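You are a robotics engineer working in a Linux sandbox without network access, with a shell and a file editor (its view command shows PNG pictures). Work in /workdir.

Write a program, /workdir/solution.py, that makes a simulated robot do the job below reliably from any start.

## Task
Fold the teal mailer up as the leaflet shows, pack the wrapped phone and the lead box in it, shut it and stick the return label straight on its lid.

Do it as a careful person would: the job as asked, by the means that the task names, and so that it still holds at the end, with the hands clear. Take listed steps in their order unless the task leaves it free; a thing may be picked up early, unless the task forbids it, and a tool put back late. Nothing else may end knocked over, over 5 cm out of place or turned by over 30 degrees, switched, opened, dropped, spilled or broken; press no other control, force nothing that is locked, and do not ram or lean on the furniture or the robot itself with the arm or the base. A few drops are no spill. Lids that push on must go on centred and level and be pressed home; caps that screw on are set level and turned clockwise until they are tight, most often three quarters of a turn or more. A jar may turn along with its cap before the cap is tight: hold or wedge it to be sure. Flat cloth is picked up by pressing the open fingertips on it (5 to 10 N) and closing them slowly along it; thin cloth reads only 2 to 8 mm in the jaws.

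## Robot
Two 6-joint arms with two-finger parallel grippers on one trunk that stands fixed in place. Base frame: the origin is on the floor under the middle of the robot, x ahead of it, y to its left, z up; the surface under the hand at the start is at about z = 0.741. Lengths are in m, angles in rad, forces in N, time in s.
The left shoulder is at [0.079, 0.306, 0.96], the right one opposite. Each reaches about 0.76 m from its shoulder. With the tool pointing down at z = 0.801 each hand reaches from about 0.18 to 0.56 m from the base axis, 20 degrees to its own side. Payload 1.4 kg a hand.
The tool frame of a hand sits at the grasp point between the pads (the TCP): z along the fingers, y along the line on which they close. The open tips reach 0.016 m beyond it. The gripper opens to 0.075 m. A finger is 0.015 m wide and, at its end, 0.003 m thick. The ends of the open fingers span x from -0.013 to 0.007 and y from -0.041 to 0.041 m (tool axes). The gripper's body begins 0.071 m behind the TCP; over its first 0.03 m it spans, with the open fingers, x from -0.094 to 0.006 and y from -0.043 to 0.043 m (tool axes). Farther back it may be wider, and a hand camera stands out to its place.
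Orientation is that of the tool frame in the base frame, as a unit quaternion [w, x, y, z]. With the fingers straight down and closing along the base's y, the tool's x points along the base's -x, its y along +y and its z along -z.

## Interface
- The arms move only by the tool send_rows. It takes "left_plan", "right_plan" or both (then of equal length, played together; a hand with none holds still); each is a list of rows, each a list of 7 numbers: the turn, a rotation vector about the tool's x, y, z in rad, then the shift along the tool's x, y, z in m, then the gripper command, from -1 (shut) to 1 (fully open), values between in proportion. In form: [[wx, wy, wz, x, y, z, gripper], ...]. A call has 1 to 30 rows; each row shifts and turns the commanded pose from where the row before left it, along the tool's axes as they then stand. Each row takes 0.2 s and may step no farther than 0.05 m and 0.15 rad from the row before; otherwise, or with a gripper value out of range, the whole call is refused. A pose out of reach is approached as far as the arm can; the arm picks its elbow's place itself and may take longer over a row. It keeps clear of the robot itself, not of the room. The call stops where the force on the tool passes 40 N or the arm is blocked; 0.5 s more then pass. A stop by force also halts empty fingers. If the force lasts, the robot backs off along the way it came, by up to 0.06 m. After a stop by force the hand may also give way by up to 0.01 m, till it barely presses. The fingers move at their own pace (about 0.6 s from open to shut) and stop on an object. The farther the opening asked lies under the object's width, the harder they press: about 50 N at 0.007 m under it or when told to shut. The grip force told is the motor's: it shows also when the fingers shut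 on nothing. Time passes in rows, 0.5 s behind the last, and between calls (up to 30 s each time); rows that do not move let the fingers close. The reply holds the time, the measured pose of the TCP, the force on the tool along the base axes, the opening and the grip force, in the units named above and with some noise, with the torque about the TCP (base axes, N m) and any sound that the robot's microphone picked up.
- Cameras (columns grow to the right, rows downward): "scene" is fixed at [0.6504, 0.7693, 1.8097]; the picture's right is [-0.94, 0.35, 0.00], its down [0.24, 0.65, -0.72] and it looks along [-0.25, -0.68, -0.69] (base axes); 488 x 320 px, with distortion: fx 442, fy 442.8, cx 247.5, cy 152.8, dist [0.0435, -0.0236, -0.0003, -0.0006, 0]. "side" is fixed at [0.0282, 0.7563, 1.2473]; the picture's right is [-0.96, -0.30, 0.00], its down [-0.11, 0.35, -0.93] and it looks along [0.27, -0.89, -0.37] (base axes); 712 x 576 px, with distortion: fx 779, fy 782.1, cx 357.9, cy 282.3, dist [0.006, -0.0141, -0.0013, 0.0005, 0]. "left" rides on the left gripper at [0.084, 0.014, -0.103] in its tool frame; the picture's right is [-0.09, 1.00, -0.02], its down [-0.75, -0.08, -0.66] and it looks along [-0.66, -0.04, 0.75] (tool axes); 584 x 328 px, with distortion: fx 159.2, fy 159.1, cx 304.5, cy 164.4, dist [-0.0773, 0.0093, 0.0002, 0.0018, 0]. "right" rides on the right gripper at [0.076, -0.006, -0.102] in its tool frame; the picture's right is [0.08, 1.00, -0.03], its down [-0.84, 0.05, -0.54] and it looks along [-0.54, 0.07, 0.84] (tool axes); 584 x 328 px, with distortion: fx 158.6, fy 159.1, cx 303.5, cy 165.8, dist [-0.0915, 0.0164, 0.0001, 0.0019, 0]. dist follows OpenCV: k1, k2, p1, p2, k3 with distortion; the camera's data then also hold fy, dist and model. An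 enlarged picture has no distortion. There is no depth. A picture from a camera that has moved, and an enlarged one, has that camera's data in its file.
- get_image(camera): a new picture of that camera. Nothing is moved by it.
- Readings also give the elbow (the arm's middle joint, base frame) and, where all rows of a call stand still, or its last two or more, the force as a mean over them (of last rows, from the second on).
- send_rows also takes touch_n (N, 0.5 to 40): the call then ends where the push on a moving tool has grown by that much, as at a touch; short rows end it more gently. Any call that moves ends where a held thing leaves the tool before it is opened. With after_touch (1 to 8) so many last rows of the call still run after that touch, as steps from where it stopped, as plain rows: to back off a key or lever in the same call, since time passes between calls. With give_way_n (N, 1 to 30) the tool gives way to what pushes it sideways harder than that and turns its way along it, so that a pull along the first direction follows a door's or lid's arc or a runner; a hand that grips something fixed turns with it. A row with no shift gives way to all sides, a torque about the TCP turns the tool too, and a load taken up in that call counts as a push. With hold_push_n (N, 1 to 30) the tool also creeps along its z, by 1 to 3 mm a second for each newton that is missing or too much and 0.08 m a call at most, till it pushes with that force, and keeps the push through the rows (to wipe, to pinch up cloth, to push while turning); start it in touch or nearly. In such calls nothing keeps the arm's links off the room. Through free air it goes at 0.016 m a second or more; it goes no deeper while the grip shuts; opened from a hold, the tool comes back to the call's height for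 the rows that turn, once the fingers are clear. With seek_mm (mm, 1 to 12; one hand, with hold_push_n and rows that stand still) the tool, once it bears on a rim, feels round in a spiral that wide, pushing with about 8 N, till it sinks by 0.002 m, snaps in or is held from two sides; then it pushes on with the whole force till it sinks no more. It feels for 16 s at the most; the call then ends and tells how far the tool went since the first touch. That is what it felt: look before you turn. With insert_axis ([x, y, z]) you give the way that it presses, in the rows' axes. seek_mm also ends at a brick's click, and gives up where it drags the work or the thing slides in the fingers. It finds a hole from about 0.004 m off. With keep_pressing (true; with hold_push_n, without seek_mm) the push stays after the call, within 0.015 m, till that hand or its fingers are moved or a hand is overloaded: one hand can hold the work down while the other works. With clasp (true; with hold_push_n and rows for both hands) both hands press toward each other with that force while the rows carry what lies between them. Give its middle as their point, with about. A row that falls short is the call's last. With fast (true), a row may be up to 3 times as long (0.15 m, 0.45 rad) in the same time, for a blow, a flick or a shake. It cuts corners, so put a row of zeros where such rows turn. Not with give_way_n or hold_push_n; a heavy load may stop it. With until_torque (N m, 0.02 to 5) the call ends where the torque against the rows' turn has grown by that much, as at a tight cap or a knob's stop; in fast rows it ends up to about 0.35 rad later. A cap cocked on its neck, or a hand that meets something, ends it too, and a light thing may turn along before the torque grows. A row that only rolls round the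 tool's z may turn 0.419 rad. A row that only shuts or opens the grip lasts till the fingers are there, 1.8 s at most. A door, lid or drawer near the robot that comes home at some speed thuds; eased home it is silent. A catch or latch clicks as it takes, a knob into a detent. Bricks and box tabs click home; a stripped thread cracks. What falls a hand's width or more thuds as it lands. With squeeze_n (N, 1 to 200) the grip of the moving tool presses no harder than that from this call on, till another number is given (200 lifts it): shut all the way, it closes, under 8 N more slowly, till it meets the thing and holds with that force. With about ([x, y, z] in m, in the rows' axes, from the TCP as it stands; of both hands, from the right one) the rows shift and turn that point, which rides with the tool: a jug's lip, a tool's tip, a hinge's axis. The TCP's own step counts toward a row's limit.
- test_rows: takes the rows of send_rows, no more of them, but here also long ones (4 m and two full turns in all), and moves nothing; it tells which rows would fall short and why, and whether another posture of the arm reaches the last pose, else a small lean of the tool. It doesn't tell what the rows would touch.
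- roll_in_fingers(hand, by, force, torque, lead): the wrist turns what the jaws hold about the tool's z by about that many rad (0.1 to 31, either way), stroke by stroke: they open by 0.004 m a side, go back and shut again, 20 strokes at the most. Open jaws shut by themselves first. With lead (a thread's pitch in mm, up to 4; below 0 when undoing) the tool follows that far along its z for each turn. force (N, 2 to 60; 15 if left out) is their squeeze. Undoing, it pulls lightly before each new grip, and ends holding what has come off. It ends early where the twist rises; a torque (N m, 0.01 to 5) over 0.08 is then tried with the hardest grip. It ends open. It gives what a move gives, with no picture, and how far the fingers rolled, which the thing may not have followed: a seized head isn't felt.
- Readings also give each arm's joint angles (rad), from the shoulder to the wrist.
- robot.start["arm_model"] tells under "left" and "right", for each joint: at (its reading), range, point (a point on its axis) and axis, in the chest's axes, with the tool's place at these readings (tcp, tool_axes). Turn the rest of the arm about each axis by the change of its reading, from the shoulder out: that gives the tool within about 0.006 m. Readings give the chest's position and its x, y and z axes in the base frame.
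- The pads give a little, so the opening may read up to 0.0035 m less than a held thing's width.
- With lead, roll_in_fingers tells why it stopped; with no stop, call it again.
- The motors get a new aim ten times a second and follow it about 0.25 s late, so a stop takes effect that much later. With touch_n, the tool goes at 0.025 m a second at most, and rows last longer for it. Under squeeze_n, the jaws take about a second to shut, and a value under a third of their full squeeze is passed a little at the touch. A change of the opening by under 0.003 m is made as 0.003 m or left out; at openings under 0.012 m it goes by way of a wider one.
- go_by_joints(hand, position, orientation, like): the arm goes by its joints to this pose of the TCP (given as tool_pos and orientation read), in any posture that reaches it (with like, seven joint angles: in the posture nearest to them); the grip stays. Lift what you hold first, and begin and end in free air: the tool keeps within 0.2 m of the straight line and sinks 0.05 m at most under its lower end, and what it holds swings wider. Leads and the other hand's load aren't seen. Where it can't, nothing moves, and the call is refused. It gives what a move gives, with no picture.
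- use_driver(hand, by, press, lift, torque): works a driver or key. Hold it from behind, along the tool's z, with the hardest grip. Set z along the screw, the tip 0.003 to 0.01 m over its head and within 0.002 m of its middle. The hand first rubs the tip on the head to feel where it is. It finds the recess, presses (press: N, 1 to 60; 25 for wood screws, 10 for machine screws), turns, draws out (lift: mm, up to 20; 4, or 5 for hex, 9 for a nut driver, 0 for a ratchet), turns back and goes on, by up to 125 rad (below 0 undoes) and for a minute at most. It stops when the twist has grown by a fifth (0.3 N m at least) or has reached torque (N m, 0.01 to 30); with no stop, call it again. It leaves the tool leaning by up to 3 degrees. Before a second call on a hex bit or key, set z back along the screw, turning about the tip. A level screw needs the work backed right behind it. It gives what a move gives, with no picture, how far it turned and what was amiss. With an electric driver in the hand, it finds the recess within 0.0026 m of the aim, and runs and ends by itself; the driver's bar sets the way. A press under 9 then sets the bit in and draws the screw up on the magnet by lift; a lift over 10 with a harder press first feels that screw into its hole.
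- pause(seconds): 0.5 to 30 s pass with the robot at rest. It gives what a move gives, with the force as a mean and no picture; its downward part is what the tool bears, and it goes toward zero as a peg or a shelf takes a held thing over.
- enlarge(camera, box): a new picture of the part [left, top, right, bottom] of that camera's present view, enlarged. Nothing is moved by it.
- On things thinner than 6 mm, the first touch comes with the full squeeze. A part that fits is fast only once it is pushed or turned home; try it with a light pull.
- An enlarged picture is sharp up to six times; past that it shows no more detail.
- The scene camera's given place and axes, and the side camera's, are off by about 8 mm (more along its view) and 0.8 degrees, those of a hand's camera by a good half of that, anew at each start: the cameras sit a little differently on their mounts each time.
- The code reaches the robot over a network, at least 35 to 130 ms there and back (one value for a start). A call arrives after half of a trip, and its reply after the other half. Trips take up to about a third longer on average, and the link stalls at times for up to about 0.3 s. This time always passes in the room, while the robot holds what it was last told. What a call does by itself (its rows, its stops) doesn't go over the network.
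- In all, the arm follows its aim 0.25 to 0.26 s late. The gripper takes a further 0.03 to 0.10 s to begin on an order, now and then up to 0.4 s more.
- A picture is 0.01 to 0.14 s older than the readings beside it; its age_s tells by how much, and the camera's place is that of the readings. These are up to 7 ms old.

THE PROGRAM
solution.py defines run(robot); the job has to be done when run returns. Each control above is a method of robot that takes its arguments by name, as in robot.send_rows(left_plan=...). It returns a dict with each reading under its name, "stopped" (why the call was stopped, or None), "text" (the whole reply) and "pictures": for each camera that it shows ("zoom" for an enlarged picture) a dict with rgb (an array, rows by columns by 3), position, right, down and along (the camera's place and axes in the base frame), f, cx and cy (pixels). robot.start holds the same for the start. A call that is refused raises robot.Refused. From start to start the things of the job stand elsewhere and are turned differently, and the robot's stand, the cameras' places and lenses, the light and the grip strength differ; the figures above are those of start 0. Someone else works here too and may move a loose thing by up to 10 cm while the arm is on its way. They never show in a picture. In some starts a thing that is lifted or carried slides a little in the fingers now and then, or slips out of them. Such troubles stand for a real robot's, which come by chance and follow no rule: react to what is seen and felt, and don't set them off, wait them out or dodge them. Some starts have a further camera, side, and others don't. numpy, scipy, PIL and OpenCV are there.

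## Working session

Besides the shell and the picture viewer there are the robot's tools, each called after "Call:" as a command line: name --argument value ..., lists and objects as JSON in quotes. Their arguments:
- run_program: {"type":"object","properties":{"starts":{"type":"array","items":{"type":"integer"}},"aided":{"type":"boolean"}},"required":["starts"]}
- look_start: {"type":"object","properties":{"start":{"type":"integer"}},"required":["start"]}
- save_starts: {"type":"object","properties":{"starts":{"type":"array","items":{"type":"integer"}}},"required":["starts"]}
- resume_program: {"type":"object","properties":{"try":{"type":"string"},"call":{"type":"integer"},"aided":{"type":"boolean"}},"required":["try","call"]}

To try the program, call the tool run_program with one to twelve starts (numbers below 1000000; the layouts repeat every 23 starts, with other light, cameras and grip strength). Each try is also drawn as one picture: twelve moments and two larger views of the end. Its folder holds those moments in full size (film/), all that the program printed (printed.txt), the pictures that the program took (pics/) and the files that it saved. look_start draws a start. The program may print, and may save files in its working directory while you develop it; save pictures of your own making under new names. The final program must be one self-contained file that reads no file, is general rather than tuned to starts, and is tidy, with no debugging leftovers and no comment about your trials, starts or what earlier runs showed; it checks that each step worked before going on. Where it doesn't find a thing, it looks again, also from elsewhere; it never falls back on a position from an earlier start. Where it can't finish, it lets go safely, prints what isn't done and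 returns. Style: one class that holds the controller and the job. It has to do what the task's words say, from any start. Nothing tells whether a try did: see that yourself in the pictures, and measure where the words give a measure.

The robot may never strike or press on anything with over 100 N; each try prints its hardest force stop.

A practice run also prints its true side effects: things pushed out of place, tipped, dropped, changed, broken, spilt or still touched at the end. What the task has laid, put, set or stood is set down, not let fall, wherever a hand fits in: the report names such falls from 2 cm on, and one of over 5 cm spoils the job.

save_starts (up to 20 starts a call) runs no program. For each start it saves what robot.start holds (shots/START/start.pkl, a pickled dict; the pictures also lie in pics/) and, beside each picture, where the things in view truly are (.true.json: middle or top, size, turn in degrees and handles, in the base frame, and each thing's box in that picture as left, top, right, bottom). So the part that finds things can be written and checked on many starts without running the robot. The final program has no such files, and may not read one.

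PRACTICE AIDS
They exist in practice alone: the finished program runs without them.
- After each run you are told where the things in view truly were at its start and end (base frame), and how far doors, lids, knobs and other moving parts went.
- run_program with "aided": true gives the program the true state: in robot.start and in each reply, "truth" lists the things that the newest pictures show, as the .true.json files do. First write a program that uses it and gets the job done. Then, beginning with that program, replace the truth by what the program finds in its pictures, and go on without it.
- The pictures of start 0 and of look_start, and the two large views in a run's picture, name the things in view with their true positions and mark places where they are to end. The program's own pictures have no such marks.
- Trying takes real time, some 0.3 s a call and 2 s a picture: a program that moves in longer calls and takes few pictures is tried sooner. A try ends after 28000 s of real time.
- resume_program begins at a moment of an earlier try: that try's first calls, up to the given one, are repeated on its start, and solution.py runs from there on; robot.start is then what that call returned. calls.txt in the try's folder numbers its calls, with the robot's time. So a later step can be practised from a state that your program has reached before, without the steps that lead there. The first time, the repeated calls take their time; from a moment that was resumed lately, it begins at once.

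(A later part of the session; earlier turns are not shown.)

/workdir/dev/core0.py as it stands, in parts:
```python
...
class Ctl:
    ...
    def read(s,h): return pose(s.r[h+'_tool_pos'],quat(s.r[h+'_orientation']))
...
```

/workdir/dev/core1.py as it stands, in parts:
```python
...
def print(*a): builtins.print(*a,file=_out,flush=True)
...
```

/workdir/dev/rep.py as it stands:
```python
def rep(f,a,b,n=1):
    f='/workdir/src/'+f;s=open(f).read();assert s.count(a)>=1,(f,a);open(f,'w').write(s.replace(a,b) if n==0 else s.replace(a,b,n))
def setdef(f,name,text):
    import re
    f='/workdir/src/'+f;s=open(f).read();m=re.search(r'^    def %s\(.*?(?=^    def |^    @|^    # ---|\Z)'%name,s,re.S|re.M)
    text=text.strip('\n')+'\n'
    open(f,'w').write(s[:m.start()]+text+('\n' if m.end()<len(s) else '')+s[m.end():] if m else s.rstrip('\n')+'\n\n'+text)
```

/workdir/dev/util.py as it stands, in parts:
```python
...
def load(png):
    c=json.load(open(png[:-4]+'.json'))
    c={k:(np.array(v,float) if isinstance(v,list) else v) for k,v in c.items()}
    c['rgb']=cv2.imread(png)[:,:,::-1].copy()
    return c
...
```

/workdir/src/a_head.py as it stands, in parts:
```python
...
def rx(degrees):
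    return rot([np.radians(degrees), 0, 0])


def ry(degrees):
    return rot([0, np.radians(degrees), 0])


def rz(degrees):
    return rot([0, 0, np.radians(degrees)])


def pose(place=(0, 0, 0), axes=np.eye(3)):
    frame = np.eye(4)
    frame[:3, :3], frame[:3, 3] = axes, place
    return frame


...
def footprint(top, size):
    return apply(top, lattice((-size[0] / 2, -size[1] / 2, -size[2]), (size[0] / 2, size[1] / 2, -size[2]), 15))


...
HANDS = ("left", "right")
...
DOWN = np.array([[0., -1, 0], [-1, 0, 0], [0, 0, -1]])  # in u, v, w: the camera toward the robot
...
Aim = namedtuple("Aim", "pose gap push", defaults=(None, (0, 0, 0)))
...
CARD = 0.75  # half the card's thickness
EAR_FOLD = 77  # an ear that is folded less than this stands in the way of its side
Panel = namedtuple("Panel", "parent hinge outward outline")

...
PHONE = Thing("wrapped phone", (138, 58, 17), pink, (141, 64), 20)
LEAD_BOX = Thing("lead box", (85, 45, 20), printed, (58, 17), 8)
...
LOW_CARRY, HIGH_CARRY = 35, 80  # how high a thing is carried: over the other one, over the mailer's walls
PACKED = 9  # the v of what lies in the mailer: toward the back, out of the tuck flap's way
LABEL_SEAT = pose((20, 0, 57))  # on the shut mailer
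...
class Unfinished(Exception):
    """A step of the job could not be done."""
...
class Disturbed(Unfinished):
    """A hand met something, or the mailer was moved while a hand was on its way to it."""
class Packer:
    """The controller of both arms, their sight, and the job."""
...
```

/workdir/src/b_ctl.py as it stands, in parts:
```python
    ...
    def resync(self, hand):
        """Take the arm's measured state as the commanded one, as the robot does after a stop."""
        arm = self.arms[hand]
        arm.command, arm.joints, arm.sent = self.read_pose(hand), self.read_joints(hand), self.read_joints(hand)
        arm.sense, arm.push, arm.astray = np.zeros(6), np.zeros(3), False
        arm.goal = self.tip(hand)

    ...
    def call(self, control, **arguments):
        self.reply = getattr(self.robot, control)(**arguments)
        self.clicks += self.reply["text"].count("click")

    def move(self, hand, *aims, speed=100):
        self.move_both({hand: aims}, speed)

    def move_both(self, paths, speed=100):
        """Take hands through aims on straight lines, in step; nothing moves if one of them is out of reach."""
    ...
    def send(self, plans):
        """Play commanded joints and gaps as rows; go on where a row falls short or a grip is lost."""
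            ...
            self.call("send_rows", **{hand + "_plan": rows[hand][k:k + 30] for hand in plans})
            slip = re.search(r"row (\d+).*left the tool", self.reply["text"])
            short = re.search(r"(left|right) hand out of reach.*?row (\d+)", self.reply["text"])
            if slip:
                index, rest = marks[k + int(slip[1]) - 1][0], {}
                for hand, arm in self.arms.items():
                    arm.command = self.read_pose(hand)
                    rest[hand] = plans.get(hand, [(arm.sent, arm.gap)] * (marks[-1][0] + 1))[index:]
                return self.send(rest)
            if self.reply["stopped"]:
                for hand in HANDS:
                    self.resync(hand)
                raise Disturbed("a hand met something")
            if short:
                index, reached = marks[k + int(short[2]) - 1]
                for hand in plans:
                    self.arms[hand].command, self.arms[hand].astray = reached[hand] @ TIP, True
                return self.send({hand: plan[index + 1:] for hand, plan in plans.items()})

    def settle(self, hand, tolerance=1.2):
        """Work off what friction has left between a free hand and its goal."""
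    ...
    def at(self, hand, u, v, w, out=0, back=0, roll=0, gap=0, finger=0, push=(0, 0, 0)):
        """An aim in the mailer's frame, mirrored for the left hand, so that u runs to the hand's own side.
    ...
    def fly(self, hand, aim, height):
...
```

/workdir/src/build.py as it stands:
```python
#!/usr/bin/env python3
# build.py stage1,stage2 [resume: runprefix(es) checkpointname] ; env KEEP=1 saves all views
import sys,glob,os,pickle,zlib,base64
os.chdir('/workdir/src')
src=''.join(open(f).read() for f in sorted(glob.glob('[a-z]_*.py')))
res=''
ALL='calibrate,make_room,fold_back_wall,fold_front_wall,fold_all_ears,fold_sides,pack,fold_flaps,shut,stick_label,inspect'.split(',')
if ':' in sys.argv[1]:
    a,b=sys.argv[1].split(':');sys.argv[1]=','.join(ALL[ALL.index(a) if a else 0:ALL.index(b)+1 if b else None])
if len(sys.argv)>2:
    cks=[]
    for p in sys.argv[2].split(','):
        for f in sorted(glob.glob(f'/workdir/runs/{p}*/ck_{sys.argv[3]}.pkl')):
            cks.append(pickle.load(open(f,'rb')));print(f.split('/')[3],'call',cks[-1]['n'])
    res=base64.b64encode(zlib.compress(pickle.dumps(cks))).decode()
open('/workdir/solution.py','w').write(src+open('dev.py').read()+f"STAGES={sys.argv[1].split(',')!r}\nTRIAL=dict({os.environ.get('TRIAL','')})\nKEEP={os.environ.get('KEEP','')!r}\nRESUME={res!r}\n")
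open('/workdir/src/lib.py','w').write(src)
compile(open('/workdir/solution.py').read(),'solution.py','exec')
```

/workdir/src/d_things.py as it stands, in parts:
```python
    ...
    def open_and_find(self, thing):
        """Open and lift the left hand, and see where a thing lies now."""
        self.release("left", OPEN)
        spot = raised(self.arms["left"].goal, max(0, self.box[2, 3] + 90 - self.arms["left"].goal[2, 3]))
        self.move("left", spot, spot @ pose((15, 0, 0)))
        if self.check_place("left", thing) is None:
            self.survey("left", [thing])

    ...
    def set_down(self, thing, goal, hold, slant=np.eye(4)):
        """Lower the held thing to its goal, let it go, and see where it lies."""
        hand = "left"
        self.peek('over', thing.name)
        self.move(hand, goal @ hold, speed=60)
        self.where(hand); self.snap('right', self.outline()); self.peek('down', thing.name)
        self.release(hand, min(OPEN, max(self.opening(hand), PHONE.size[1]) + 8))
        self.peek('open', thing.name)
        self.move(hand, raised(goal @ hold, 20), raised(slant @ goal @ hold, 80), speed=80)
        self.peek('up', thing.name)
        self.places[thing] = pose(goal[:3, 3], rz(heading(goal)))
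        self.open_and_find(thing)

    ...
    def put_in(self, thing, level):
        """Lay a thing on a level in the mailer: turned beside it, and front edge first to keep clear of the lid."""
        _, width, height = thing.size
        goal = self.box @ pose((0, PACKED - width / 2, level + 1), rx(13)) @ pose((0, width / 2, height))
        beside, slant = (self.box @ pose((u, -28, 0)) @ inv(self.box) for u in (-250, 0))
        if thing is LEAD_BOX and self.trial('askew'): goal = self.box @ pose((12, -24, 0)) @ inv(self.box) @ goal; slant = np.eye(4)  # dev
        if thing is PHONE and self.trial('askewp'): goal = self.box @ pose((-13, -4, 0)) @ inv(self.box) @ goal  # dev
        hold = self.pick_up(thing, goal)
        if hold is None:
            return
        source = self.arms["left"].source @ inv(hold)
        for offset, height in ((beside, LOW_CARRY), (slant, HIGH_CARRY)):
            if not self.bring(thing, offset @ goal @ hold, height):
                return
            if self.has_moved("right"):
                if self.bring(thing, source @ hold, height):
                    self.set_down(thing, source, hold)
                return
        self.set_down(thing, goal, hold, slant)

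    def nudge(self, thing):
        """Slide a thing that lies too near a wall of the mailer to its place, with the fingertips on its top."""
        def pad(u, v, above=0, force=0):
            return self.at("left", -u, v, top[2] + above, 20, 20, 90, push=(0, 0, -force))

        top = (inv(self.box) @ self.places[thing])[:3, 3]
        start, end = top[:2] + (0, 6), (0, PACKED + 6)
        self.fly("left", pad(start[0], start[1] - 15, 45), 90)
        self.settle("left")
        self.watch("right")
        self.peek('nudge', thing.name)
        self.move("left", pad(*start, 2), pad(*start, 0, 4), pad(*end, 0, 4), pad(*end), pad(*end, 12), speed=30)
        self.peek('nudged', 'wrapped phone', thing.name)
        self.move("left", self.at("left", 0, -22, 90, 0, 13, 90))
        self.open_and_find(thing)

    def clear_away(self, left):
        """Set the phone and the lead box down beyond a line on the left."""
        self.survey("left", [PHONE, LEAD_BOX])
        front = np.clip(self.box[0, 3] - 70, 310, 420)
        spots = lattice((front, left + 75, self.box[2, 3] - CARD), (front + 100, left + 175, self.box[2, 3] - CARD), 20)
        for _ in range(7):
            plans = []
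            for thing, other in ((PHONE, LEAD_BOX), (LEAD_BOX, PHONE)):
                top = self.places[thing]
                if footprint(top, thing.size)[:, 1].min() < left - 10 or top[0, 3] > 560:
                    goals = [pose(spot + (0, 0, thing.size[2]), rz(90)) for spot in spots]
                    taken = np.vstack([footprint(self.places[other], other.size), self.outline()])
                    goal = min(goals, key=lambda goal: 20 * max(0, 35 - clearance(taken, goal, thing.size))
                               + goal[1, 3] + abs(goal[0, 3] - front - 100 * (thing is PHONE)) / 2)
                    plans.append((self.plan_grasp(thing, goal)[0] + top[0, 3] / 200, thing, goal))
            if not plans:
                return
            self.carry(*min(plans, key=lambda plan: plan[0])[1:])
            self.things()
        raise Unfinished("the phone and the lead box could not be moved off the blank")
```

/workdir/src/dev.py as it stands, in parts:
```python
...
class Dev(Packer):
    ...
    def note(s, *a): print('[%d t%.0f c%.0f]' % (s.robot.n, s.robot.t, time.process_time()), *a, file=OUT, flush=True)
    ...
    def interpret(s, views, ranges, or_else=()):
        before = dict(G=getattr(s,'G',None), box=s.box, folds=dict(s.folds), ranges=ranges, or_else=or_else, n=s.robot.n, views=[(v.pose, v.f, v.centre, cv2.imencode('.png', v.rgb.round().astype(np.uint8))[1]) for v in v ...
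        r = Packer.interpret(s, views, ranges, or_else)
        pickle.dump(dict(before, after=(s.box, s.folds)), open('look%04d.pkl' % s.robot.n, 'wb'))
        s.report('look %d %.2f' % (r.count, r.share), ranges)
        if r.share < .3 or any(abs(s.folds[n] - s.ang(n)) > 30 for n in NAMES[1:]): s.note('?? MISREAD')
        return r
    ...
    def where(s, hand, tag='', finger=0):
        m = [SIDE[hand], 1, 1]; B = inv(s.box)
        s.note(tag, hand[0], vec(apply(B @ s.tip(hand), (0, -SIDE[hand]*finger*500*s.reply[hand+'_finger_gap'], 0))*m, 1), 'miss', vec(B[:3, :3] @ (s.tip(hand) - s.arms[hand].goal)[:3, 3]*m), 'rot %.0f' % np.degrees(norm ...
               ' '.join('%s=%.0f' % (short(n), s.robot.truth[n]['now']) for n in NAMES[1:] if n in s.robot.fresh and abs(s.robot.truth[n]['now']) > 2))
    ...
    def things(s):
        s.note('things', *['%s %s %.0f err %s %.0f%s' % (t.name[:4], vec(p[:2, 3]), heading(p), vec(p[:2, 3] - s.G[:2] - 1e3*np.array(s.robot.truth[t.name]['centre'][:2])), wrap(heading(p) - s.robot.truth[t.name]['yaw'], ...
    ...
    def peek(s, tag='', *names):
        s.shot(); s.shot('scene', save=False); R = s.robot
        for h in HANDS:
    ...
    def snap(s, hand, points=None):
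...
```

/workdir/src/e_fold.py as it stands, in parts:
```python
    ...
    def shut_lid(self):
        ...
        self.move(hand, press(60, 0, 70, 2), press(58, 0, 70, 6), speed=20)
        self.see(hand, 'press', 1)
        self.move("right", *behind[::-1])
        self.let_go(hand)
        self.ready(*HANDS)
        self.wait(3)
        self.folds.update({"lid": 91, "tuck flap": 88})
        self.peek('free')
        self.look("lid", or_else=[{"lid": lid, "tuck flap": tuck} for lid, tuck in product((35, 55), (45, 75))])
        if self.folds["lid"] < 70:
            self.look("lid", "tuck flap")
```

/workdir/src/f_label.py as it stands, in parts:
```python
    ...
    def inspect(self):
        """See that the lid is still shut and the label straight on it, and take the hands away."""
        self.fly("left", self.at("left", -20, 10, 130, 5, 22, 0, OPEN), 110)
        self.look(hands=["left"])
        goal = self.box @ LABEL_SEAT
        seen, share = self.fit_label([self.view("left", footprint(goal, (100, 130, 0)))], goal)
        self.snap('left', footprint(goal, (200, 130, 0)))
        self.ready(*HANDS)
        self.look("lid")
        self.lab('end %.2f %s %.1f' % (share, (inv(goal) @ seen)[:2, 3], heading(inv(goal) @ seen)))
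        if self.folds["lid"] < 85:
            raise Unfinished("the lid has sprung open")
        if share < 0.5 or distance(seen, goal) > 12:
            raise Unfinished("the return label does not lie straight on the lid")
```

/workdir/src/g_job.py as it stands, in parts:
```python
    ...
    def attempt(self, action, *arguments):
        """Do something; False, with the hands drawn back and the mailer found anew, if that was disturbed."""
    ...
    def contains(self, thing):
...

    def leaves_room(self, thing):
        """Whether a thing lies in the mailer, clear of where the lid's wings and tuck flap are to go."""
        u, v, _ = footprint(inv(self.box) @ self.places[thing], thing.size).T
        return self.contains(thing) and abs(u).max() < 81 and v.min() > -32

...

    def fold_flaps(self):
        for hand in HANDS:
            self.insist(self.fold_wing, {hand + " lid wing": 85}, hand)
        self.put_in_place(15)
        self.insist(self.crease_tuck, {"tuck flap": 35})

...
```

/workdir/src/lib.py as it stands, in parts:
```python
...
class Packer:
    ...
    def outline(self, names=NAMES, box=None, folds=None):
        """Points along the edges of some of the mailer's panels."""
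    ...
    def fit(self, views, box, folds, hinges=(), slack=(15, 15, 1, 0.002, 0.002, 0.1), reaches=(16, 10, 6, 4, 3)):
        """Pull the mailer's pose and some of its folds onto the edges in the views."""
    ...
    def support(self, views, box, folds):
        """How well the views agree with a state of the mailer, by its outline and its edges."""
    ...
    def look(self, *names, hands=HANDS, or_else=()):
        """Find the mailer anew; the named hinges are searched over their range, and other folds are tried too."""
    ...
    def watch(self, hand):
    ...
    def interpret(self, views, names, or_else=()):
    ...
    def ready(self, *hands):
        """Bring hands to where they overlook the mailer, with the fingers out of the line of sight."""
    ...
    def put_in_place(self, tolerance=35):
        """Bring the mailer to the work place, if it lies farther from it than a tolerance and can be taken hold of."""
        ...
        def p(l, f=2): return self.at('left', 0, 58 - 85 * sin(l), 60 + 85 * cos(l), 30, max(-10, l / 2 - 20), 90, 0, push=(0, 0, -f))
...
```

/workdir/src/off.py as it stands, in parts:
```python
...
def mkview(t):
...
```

```bash
cd /workdir; sed -n '1,/checkpoint pack/p' runs/125_start41/out.txt | grep -v "watch\|look"  | cut -c1-130; tail -n 4 runs/125_start41/out.txt | cut -c1-200
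```

```text
[564 t837 c0] TRIAL askewp
[572 t849 c1] grasp wrapped phone [  0.    0.  -12.    3.1   0.    0. ] 58.0
[586 t863 c1] over (3,-1,0) yaw -0 tilt 0 wp(-9,-26,90) fw=89 bw=89
[587 t866 c1]  l (11.1,2.4,9.8) miss (-2,-1,-3) rot 1 F (1,-4,1) gap 58.0 fw=89 bw=89 lbe=90 low=90 lwt=90 liw=91 rbe=90 row=90 rw
[590 t866 c1] down (3,-5,0) yaw -0 tilt 0 wp(-8,1,15) fw=89 bw=89
[593 t868 c1] open (5,-7,0) yaw 1 tilt 0 wp(-7,2,9) fw=89 bw=89
[596 t870 c1] up (4,-9,0) yaw 1 tilt 0 wp(-7,1,9) fw=89 bw=89
[599 t872 c2] things wrap (444,80) -95 err (-2,5) 1 lead (304,380) 90 err (0,8) 1 retu (492,-370) 4 err (4,-0) 0
[611 t887 c2] nudge (3,-1,0) yaw -0 tilt 0 wp(-8,10,9) fw=89 bw=89
[614 t891 c3] nudged (3,-1,0) yaw -0 tilt 0 wp(-8,10,9) wp(-8,10,9) fw=89 bw=89
[618 t896 c3] things wrap (444,79) -95 err (-1,4) 1 lead (304,380) 90 err (0,8) 1 retu (492,-370) 4 err (4,-0) 0
[632 t912 c4] nudge (3,-1,0) yaw -0 tilt 0 wp(-8,9,9) fw=89 bw=89
[635 t916 c4] nudged (3,-1,0) yaw -0 tilt 0 wp(-4,13,9) wp(-4,13,9) fw=89 bw=89
[639 t921 c4] things wrap (448,77) -90 err (-1,6) 1 lead (304,380) 90 err (0,8) 1 retu (492,-370) 4 err (4,-0) 0
[644 t927 c5] TRIAL askew
[653 t942 c5] grasp lead box [  0.    0.  -15.    3.1   0.    0. ] 42.9
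[669 t958 c6] over (3,-1,0) yaw -1 tilt 0 lb(13,-16,92) fw=89 bw=89
[670 t960 c6]  l (-12.2,-17.1,28.9) miss (-0,-0,0) rot 0 F (0,1,2) gap 42.9 fw=89 bw=89 lbe=90 low=90 lwt=89 liw=91 rbe=90 row=90 
[673 t960 c6] down (3,-1,0) yaw -1 tilt 0 lb(12,-18,37) fw=89 bw=89
[676 t962 c6] open (3,-1,4) yaw -1 tilt 5 lb(11,-21,31) fw=86 bw=89
[679 t964 c6] up (3,-13,0) yaw -4 tilt 0 lb(10,-42,19) fw=89 bw=89
[682 t967 c6] things wrap (448,77) -90 err (6,6) 4 lead (390,68) -93 err (-4,7) 1 retu (492,-370) 4 err (4,-0) 0
[692 t979 c7] nudge (3,-3,0) yaw 0 tilt 0 lb(12,-31,19) fw=89 bw=89
[695 t984 c7] nudged (8,31,0) yaw -10 tilt 0 wp(6,58,9) lb(12,3,19) fw=89 bw=89
[699 t989 c7] things wrap (448,77) -90 err (-34,21) 17 lead (420,67) -107 err (-7,10) -0 retu (492,-370) 4 err (4,-0) 0
[709 t1001 c8] nudge (5,-1,0) yaw -1 tilt 0 lb(13,-28,19) fw=89 bw=89
[712 t1007 c8] nudged (10,29,0) yaw -17 tilt 0 wp(11,56,9) lb(9,2,19) fw=89 bw=89
[763 t1045 c10] things wrap (448,77) -90 err (-60,42) 33 lead (455,54) 57 err (-3,2) -0 retu (492,-370) 4 err (4,-0) 0
[778 t1064 c11] nudge (5,1,0) yaw -1 tilt 0 lb(12,-26,19) fw=89 bw=89
[781 t1069 c11] nudged (-7,52,0) yaw 9 tilt 0 wp(-17,76,9) lb(5,28,19) fw=89 bw=89
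[785 t1074 c11] things wrap (448,77) -90 err (-105,51) 27 lead (496,32) 63 err (-4,-6) 0 retu (492,-370) 4 err (4,-0) 0
[795 t1086 c12] nudge (3,1,0) yaw -1 tilt 0 lb(9,-26,19) fw=89 bw=89
[798 t1091 c12] nudged (-12,44,0) yaw 13 tilt 0 wp(-24,68,9) lb(1,20,19) fw=89 bw=89
[802 t1096 c12] things wrap (448,77) -90 err (-143,49) 14 lead (535,25) 76 err (-3,-2) 0 retu (492,-370) 4 err (4,-0) 0
[808 t1105 c13] == checkpoint pack call 808
[970 t1388 c24] press l (-36.6,3.8,80.0) miss (-6,19,19) rot 5 F (3,-2,15) gap 69.9 
[981 t1405 c24] free (1,-7,0) yaw -4 tilt 0 fw=89 l=69 tf=102
[983 t1405 c26] look 305 0.35 [427.  69.] -96.5 err [-1.  0.] 0.5 tilt 0 fw=88(89) bw=90 l=92(69) tf=88(102)
[984 t1409 c26] == checkpoint shut call 984
```

```bash
cd /workdir; sed -n '/checkpoint pack/,$p' runs/125_start41/out.txt | grep -v "watch" | cut -c1-330 | head -30; grep -n STOP runs/125_start41/out.txt | cut -c1-60; grep -l "STOP" runs/1[012]*/out.txt
```

```text
[808 t1105 c13] == checkpoint pack call 808
[810 t1109 c13] look 222 0.57 [564.  32.] -103.0 err [-1.  5.] 1.0 tilt 0 fw=89(89) bw=90(89)
[814 t1113 c13] look 172 0.44 [565.  32.] -103.1 err [-0.  5.] 0.9 tilt 0 fw=89(89) bw=90(89)
[827 t1135 c14] look 417 0.52 [437.  73.] -89.3 err [3. 2.] -0.3 tilt 0 fw=88(89) bw=90
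[829 t1140 c14] look 263 0.64 [436.  74.] -88.8 err [2. 4.] 0.2 tilt 0 fw=88(89) bw=90(90)
[838 t1150 c15] look 244 0.59 [437.  75.] -88.7 err [2. 4.] 0.3 tilt 0 fw=88(89) bw=90(90)
  !! call 841 t1158 ['right_plan'] STOP stopped in row 2 (right hand): the force on the tool passed its limit at 111 N (the readings are from after the stop)
[845 t1170 c15]  (40,-0,0) yaw 4 tilt 0 fw=90 bw=91 lW=40
[845 t1170 c15] wing l (51.4,46.2,110.5) miss (-3,6,-0) rot 1 F (2,-4,1) gap 12.5 
[853 t1188 c15] astray right False [16.2  4.6 31.6]
[857 t1193 c16] look 422 0.53 [442.  29.] -90.4 err [1. 1.] 0.6 tilt 0 fw=88(90) bw=90 l=1(1) lW=34(36)
[859 t1199 c17] look 213 0.55 [441.  29.] -90.6 err [0. 1.] 0.4 tilt 0 fw=88(90) bw=90(91)
[868 t1208 c17] look 185 0.48 [440.  29.] -90.6 err [-0.  0.] 0.4 tilt 0 fw=88(90) bw=90(91)
[881 t1227 c18] look 420 0.53 [432.  65.] -91.2 err [1. 3.] 1.8 tilt 0 fw=88(89) bw=90
[883 t1231 c18] look 270 0.66 [434.  66.] -92.4 err [3. 4.] 0.6 tilt 0 fw=88(89) bw=90(90)
[887 t1236 c18] look 242 0.59 [434.  66.] -92.3 err [3. 4.] 0.7 tilt 0 fw=88(89) bw=90(90)
[896 t1252 c18]  (3,2,0) yaw -2 tilt 0 fw=89 bw=91 lW=161
[896 t1252 c18] wing l (52.6,45.4,109.2) miss (-1,5,-2) rot 1 F (2,-3,0) gap 13.3 
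[907 t1274 c20] look 544 0.66 [435.  64.] -92.1 err [1. 2.] 0.9 tilt 0 fw=88(89) bw=90 l=0(-0) lW=91(93)
[909 t1280 c20] look 258 0.66 [434.  63.] -92.2 err [-0.  2.] 0.8 tilt 0 fw=88(89) bw=90(90)
[918 t1289 c20] look 205 0.53 [434.  63.] -92.1 err [-0.  2.] 0.9 tilt 0 fw=88(89) bw=90(90)
[925 t1306 c20]  (0,2,0) yaw 0 tilt 0 fw=89 bw=91 rW=159
[925 t1306 c20] wing r (58.6,40.4,109.9) miss (5,-0,-1) rot 1 F (3,-4,1) gap 12.8 
[936 t1327 c21] look 538 0.64 [439.  66.] -91.4 err [2. 3.] 0.6 tilt 0 fw=88(89) bw=90 l=-0(-1) rW=90(91)
[940 t1336 c22] look 293 0.72 [436.  65.] -91.5 err [-1.  2.] 0.5 tilt 0 fw=88 bw=90(91)
[946 t1348 c22]  (1,-2,0) yaw -2 tilt 0 fw=89 bw=88 l=-9 tf=95
[946 t1348 c22] 100 l (8.1,60.3,163.1) miss (-7,3,-2) rot 8 F (1,-1,9) gap 1.7 
[952 t1358 c23] look 455 0.53 [436.  70.] -92.8 err [0. 4.] 1.2 tilt 0 fw=88(89) bw=90 l=0 tf=54(53)
[953 t1360 c23] == checkpoint fold_flaps call 953
[958 t1368 c23] look 291 0.67 [435.  69.] -92.9 err [-1.  3.] 1.1 tilt 0 fw=88 bw=90(90)
73:  !! call 841 t1158 ['right_plan'] STOP stopped in row 2 
runs/100_start6/out.txt
runs/105_start18/out.txt
runs/111_start14/out.txt
runs/111_start15/out.txt
runs/111_start18/out.txt
runs/111_start3/out.txt
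runs/111_start4/out.txt
runs/111_start5/out.txt
runs/111_start7/out.txt
runs/111_start9/out.txt
runs/112_start23/out.txt
runs/112_start25/out.txt
runs/112_start26/out.txt
runs/112_start29/out.txt
runs/112_start30/out.txt
runs/112_start31/out.txt
runs/112_start33/out.txt
runs/112_start36/out.txt
runs/112_start38/out.txt
runs/112_start43/out.txt
runs/112_start44/out.txt
runs/113_start30/out.txt
runs/114_start30/out.txt
runs/117_start30/out.txt
runs/118_start24/out.txt
runs/118_start26/out.txt
runs/118_start27/out.txt
runs/118_start28/out.txt
runs/118_start30/out.txt
runs/118_start32/out.txt
runs/118_start34/out.txt
runs/118_start35/out.txt
runs/118_start37/out.txt
runs/118_start39/out.txt
runs/118_start40/out.txt
runs/118_start41/out.txt
runs/120_start37/out.txt
runs/120_start40/out.txt
runs/120_start42/out.txt
runs/120_start45/out.txt
runs/120_start46/out.txt
runs/120_start47/out.txt
runs/125_start41/out.txt
```

View /workdir/runs/125_start41/film.png

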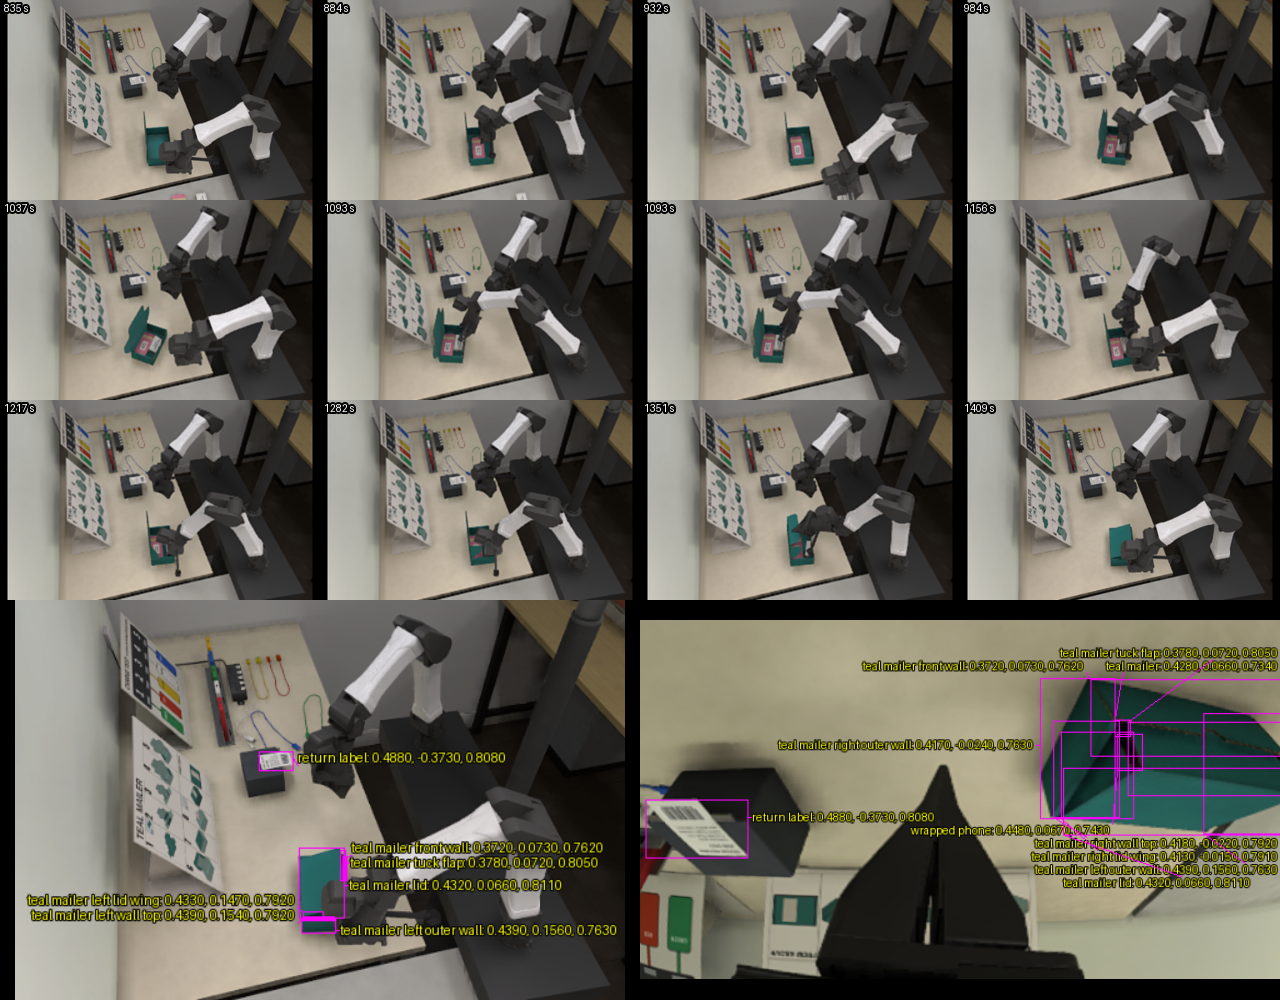

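```bash
cd /workdir/src; python3 - <<'E'
from rep import *
rep('a_head.py','PACKED = 9 ','PACKED = 11 ')
s=open('g_job.py').read();a=s.index('    def leaves_room');b=s.index('    def fold_flaps')
s=s[:a]+'''    def room_left(self, thing):
        """How far a thing keeps from where the lid's wings, its tuck flap and a finger on the front wall are to go."""
        u, v, _ = footprint(inv(self.box) @ self.places[thing], thing.size).T
        return min(82 - abs(u).max(), v.min() + 32) if self.contains(thing) else -np.inf

    def pack(self):
        """Lay the phone on the mailer's floor and the lead box on the phone."""
        for thing, level in ((PHONE, CARD), (LEAD_BOX, CARD + PHONE.size[2])):
            tries = nudges = 0
            while self.room_left(thing) < 0 and tries < 5 and nudges < 2:
                if self.contains(thing):
                    nudges += 1
                    self.attempt(self.nudge, thing)
                else:
                    tries += 1
                    self.put_in_place()
                    self.attempt(self.put_in, thing, level)
                self.things()
                self.ready(*HANDS)
                self.look()
                self.note('room %.0f' % self.room_left(thing))
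            if self.room_left(thing) < -8:
                raise Unfinished(f"the {thing.name} could not be laid well inside the mailer")

'''+s[b:]
open('g_job.py','w').write(s)
s=open('d_things.py').read();a=s.index('    def nudge');b=s.index('    def clear_away')
s=s[:a]+'''    def nudge(self, thing):
        """Slide a thing that lies too near a wall of the mailer to its place, with the fingertips on its top."""
        def pad(place, above=0, push=(0, 0, 0)):
            return Aim(self.box @ pose(place + (0, 6, above), axes), 0, self.box[:3, :3] @ push)

        start, axes = (inv(self.box) @ self.places[thing])[:3, 3], ry(-20) @ rx(20) @ rz(-90) @ DOWN
        end, down = np.array([0, PACKED, start[2]]), np.array([0, 0, -4])
        self.fly("left", pad(start - (0, 15, 0), 45), 90)
        self.settle("left")
        self.watch("right")
        self.peek('nudge', thing.name)
        self.move("left", pad(start, 2), pad(start, 0, down), pad(end, 0, down + 3 * (end - start) / norm(end - start)),
                  pad(end), pad(end, 12), speed=30)
        self.peek('nudged', 'wrapped phone', thing.name)
        self.move("left", self.at("left", 0, -22, 90, 0, 13, 90))
        self.open_and_find(thing)

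'''+s[b:]
s=s.replace("pose((12, -24, 0))","pose((12, -16, 0))")
open('d_things.py','w').write(s)
rep('b_ctl.py','''        self.clicks += self.reply["text"].count("click")
''','''        self.clicks += self.reply["text"].count("click")
        if control == "send_rows" and self.reply["stopped"] and "left the tool" not in self.reply["text"]:
            for hand in HANDS:
                self.resync(hand)
            raise Disturbed("a hand met something")
''')
rep('b_ctl.py','''                return self.send(rest)
            if self.reply["stopped"]:
                for hand in HANDS:
                    self.resync(hand)
                raise Disturbed("a hand met something")
''','''                return self.send(rest)
''')
E
./build.py :; grep -h STOP ../runs/1[012]*/out.txt | sed 's/.*STOP//; s/[0-9]\+/N/g' | cut -c1-130 | sort | uniq -c; cd ..; dev/T <<'E'
def test(f,oe,show=False):
    d=pickle.load(open(f,'rb'));j=Packer.__new__(Packer);j.box=d['box'];j.folds=dict(d['folds']);V=[mkview(v) for v in d['views']]
    if show:
        for lid in (60,69,75,80,85,91):
          for tuck in (88,102):
            st=j.fit(V,d['after'][0],{**j.folds,'lid':lid,'tuck flap':tuck},['lid']);print(lid,tuck,'->%.0f'%st.folds['lid'],'%.2f'%st.share,'%.0f'%j.support(V,st.box,st.folds),(inv(d['after'][0])@st.box)[:2,3])
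    r=j.interpret(V,list(d['ranges']),oe(d));return '%.0f(%s) %.2f'%(j.folds['lid'],d['truth'].get('lid',{}).get('now'),r.share)
f='/workdir/runs/125_start41/look0983.pkl'
print(test(f,lambda d:d['or_else'],True))
print(test(f,lambda d:list(d['or_else'])+[{'lid':74,'tuck flap':100}]))
E
```

```text
      5  stopped in row N (left hand): the force on the tool passed its limit at N N (the readings are from after the stop)
     56  stopped in row N (left hand): the held thing left the tool
      4  stopped in row N (right hand): the force on the tool passed its limit at N N (the readings are from after the stop)
     39  stopped in row N (right hand): the held thing left the tool
      1  the right forearm leant on something, up to N N stopped in row N (right hand): the arm was blocked (forearm on something outside)
60 88 ->59 0.42 125 [-3.9  3.6]
60 102 ->63 0.36 132 [-2.4  1.9]
69 88 ->70 0.40 135 [-2.3  4.7]
69 102 ->70 0.42 150 [-2.6  3. ]
75 88 ->70 0.39 136 [-2.4  4.7]
75 102 ->70 0.41 150 [-2.7  3.2]
80 88 ->92 0.34 144 [-4.2  2. ]
80 102 ->95 0.39 129 [-4.5  2.8]
85 88 ->96 0.37 130 [-4.5  2.9]
85 102 ->96 0.37 129 [-4.4  3.1]
91 88 ->95 0.37 130 [-4.1  3.6]
91 102 ->96 0.37 129 [-4.2  3.4]
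92(68.7) 0.36
71(68.7) 0.42
```

```bash
cd /workdir; timeout 560 dev/T <<'E'
import os,re
from multiprocessing import Pool
F=[]
for o in sorted(glob.glob('/workdir/runs/1[012]*/out.txt')):
    for m in re.finditer(r'\] free .*\n\[(\d+) .*look',open(o).read()): F.append(o[:-7]+'look%04d.pkl'%int(m[1]))
def test(f):
    d=pickle.load(open(f,'rb'));V=[mkview(v) for v in d['views']];R=[]
    for oe in ([],[{'lid':70,'tuck flap':102},{'lid':79,'tuck flap':98}]):
        j=Packer.__new__(Packer);j.box=d['box'];j.folds=dict(d['folds']);r=j.interpret(V,list(d['ranges']),oe);R.append('%.0f/%.2f'%(j.folds['lid'],r.share))
    return '%s t=%s %s'%(f.split('/')[3].replace('start',''),d['truth'].get('lid',{}).get('now'),' '.join(R))
print(os.cpu_count(),len(F));cv2.setNumThreads(1)
with Pool(4) as p: print('; '.join(p.map(test,F)))
E
```

```text
2 40
100_6 t=-10.1 93/0.12 93/0.12; 101_18 t=-10.3 74/0.09 74/0.09; 102_6 t=55.1 56/0.50 56/0.50; 103_18 t=91.5 92/0.49 92/0.49; 104_6 t=91.5 92/0.61 92/0.61; 105_18 t=None 93/0.52 93/0.52; 107_6 t=91.3 92/0.65 92/0.65; 108_18 t=91.2 92/0.48 92/0.48; 109_6 t=55.7 89/0.46 89/0.46; 109_6 t=55.7 89/0.46 55/0.59; 109_6 t=55.7 89/0.46 89/0.46; 109_6 t=55.7 89/0.46 54/0.56; 110_6 t=55.7 89/0.46 89/0.46; 110_6 t=55.8 89/0.44 55/0.61; 110_6 t=55.8 90/0.45 90/0.45; 110_6 t=55.8 89/0.46 89/0.46; 111_14 t=None 92/0.45 92/0.45; 111_4 t=None 92/0.37 92/0.37; 111_5 t=None 92/0.68 92/0.68; 112_23 t=None 92/0.69 92/0.68; 112_25 t=None 92/0.60 92/0.60; 112_29 t=None 93/0.62 93/0.62; 112_31 t=None 93/0.65 92/0.64; 112_33 t=None 92/0.68 92/0.68; 112_36 t=None 93/0.54 93/0.54; 112_38 t=None 93/0.65 93/0.65; 112_43 t=None 92/0.59 92/0.59; 112_44 t=None 93/0.62 93/0.62; 118_24 t=None 92/0.58 92/0.59; 118_26 t=None 93/0.55 93/0.55; 118_27 t=None 92/0.56 92/0.56;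 118_28 t=None 92/0.51 92/0.51; 118_30 t=None 92/0.45 92/0.45; 118_32 t=None 93/0.50 93/0.50; 118_34 t=None 93/0.51 93/0.51; 118_35 t=None 92/0.60 92/0.60; 118_39 t=None 93/0.53 93/0.53; 118_40 t=None 93/0.57 93/0.57; 118_41 t=None 92/0.45 92/0.45; 125_41 t=68.7 92/0.36 69/0.44
```

```bash
cd /workdir/src; python3 - <<'E'
from rep import *
rep('e_fold.py','''        self.look("lid", or_else=[{"lid": lid, "tuck flap": tuck} for lid, tuck in product((35, 55), (45, 75))])
''','''        self.look("lid", or_else=AJAR)
''')
rep('f_label.py','''        self.look("lid")
''','''        self.look("lid", or_else=AJAR)
''')
rep('a_head.py','''Panel = namedtuple(''','''# How a lid that has not gone home may stand: sprung half open, or held up by what lies under its tuck flap.
AJAR = [{"lid": lid, "tuck flap": tuck} for lid, tuck in (*product((35, 55), (45, 75)), (70, 102), (79, 98))]
Panel = namedtuple(''')
rep('d_things.py',"        self.where(hand); self.snap('right', self.outline()); self.peek('down', thing.name)\n","        self.where(hand)\n")
rep('d_things.py',"        self.peek('over', thing.name)\n","")
rep('d_things.py',"        self.peek('open', thing.name)\n","")
rep('d_things.py',"        self.peek('up', thing.name)\n","")
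E
TRIAL="askew=3,blind=4" ./build.py :
```

```text
(no output)
```

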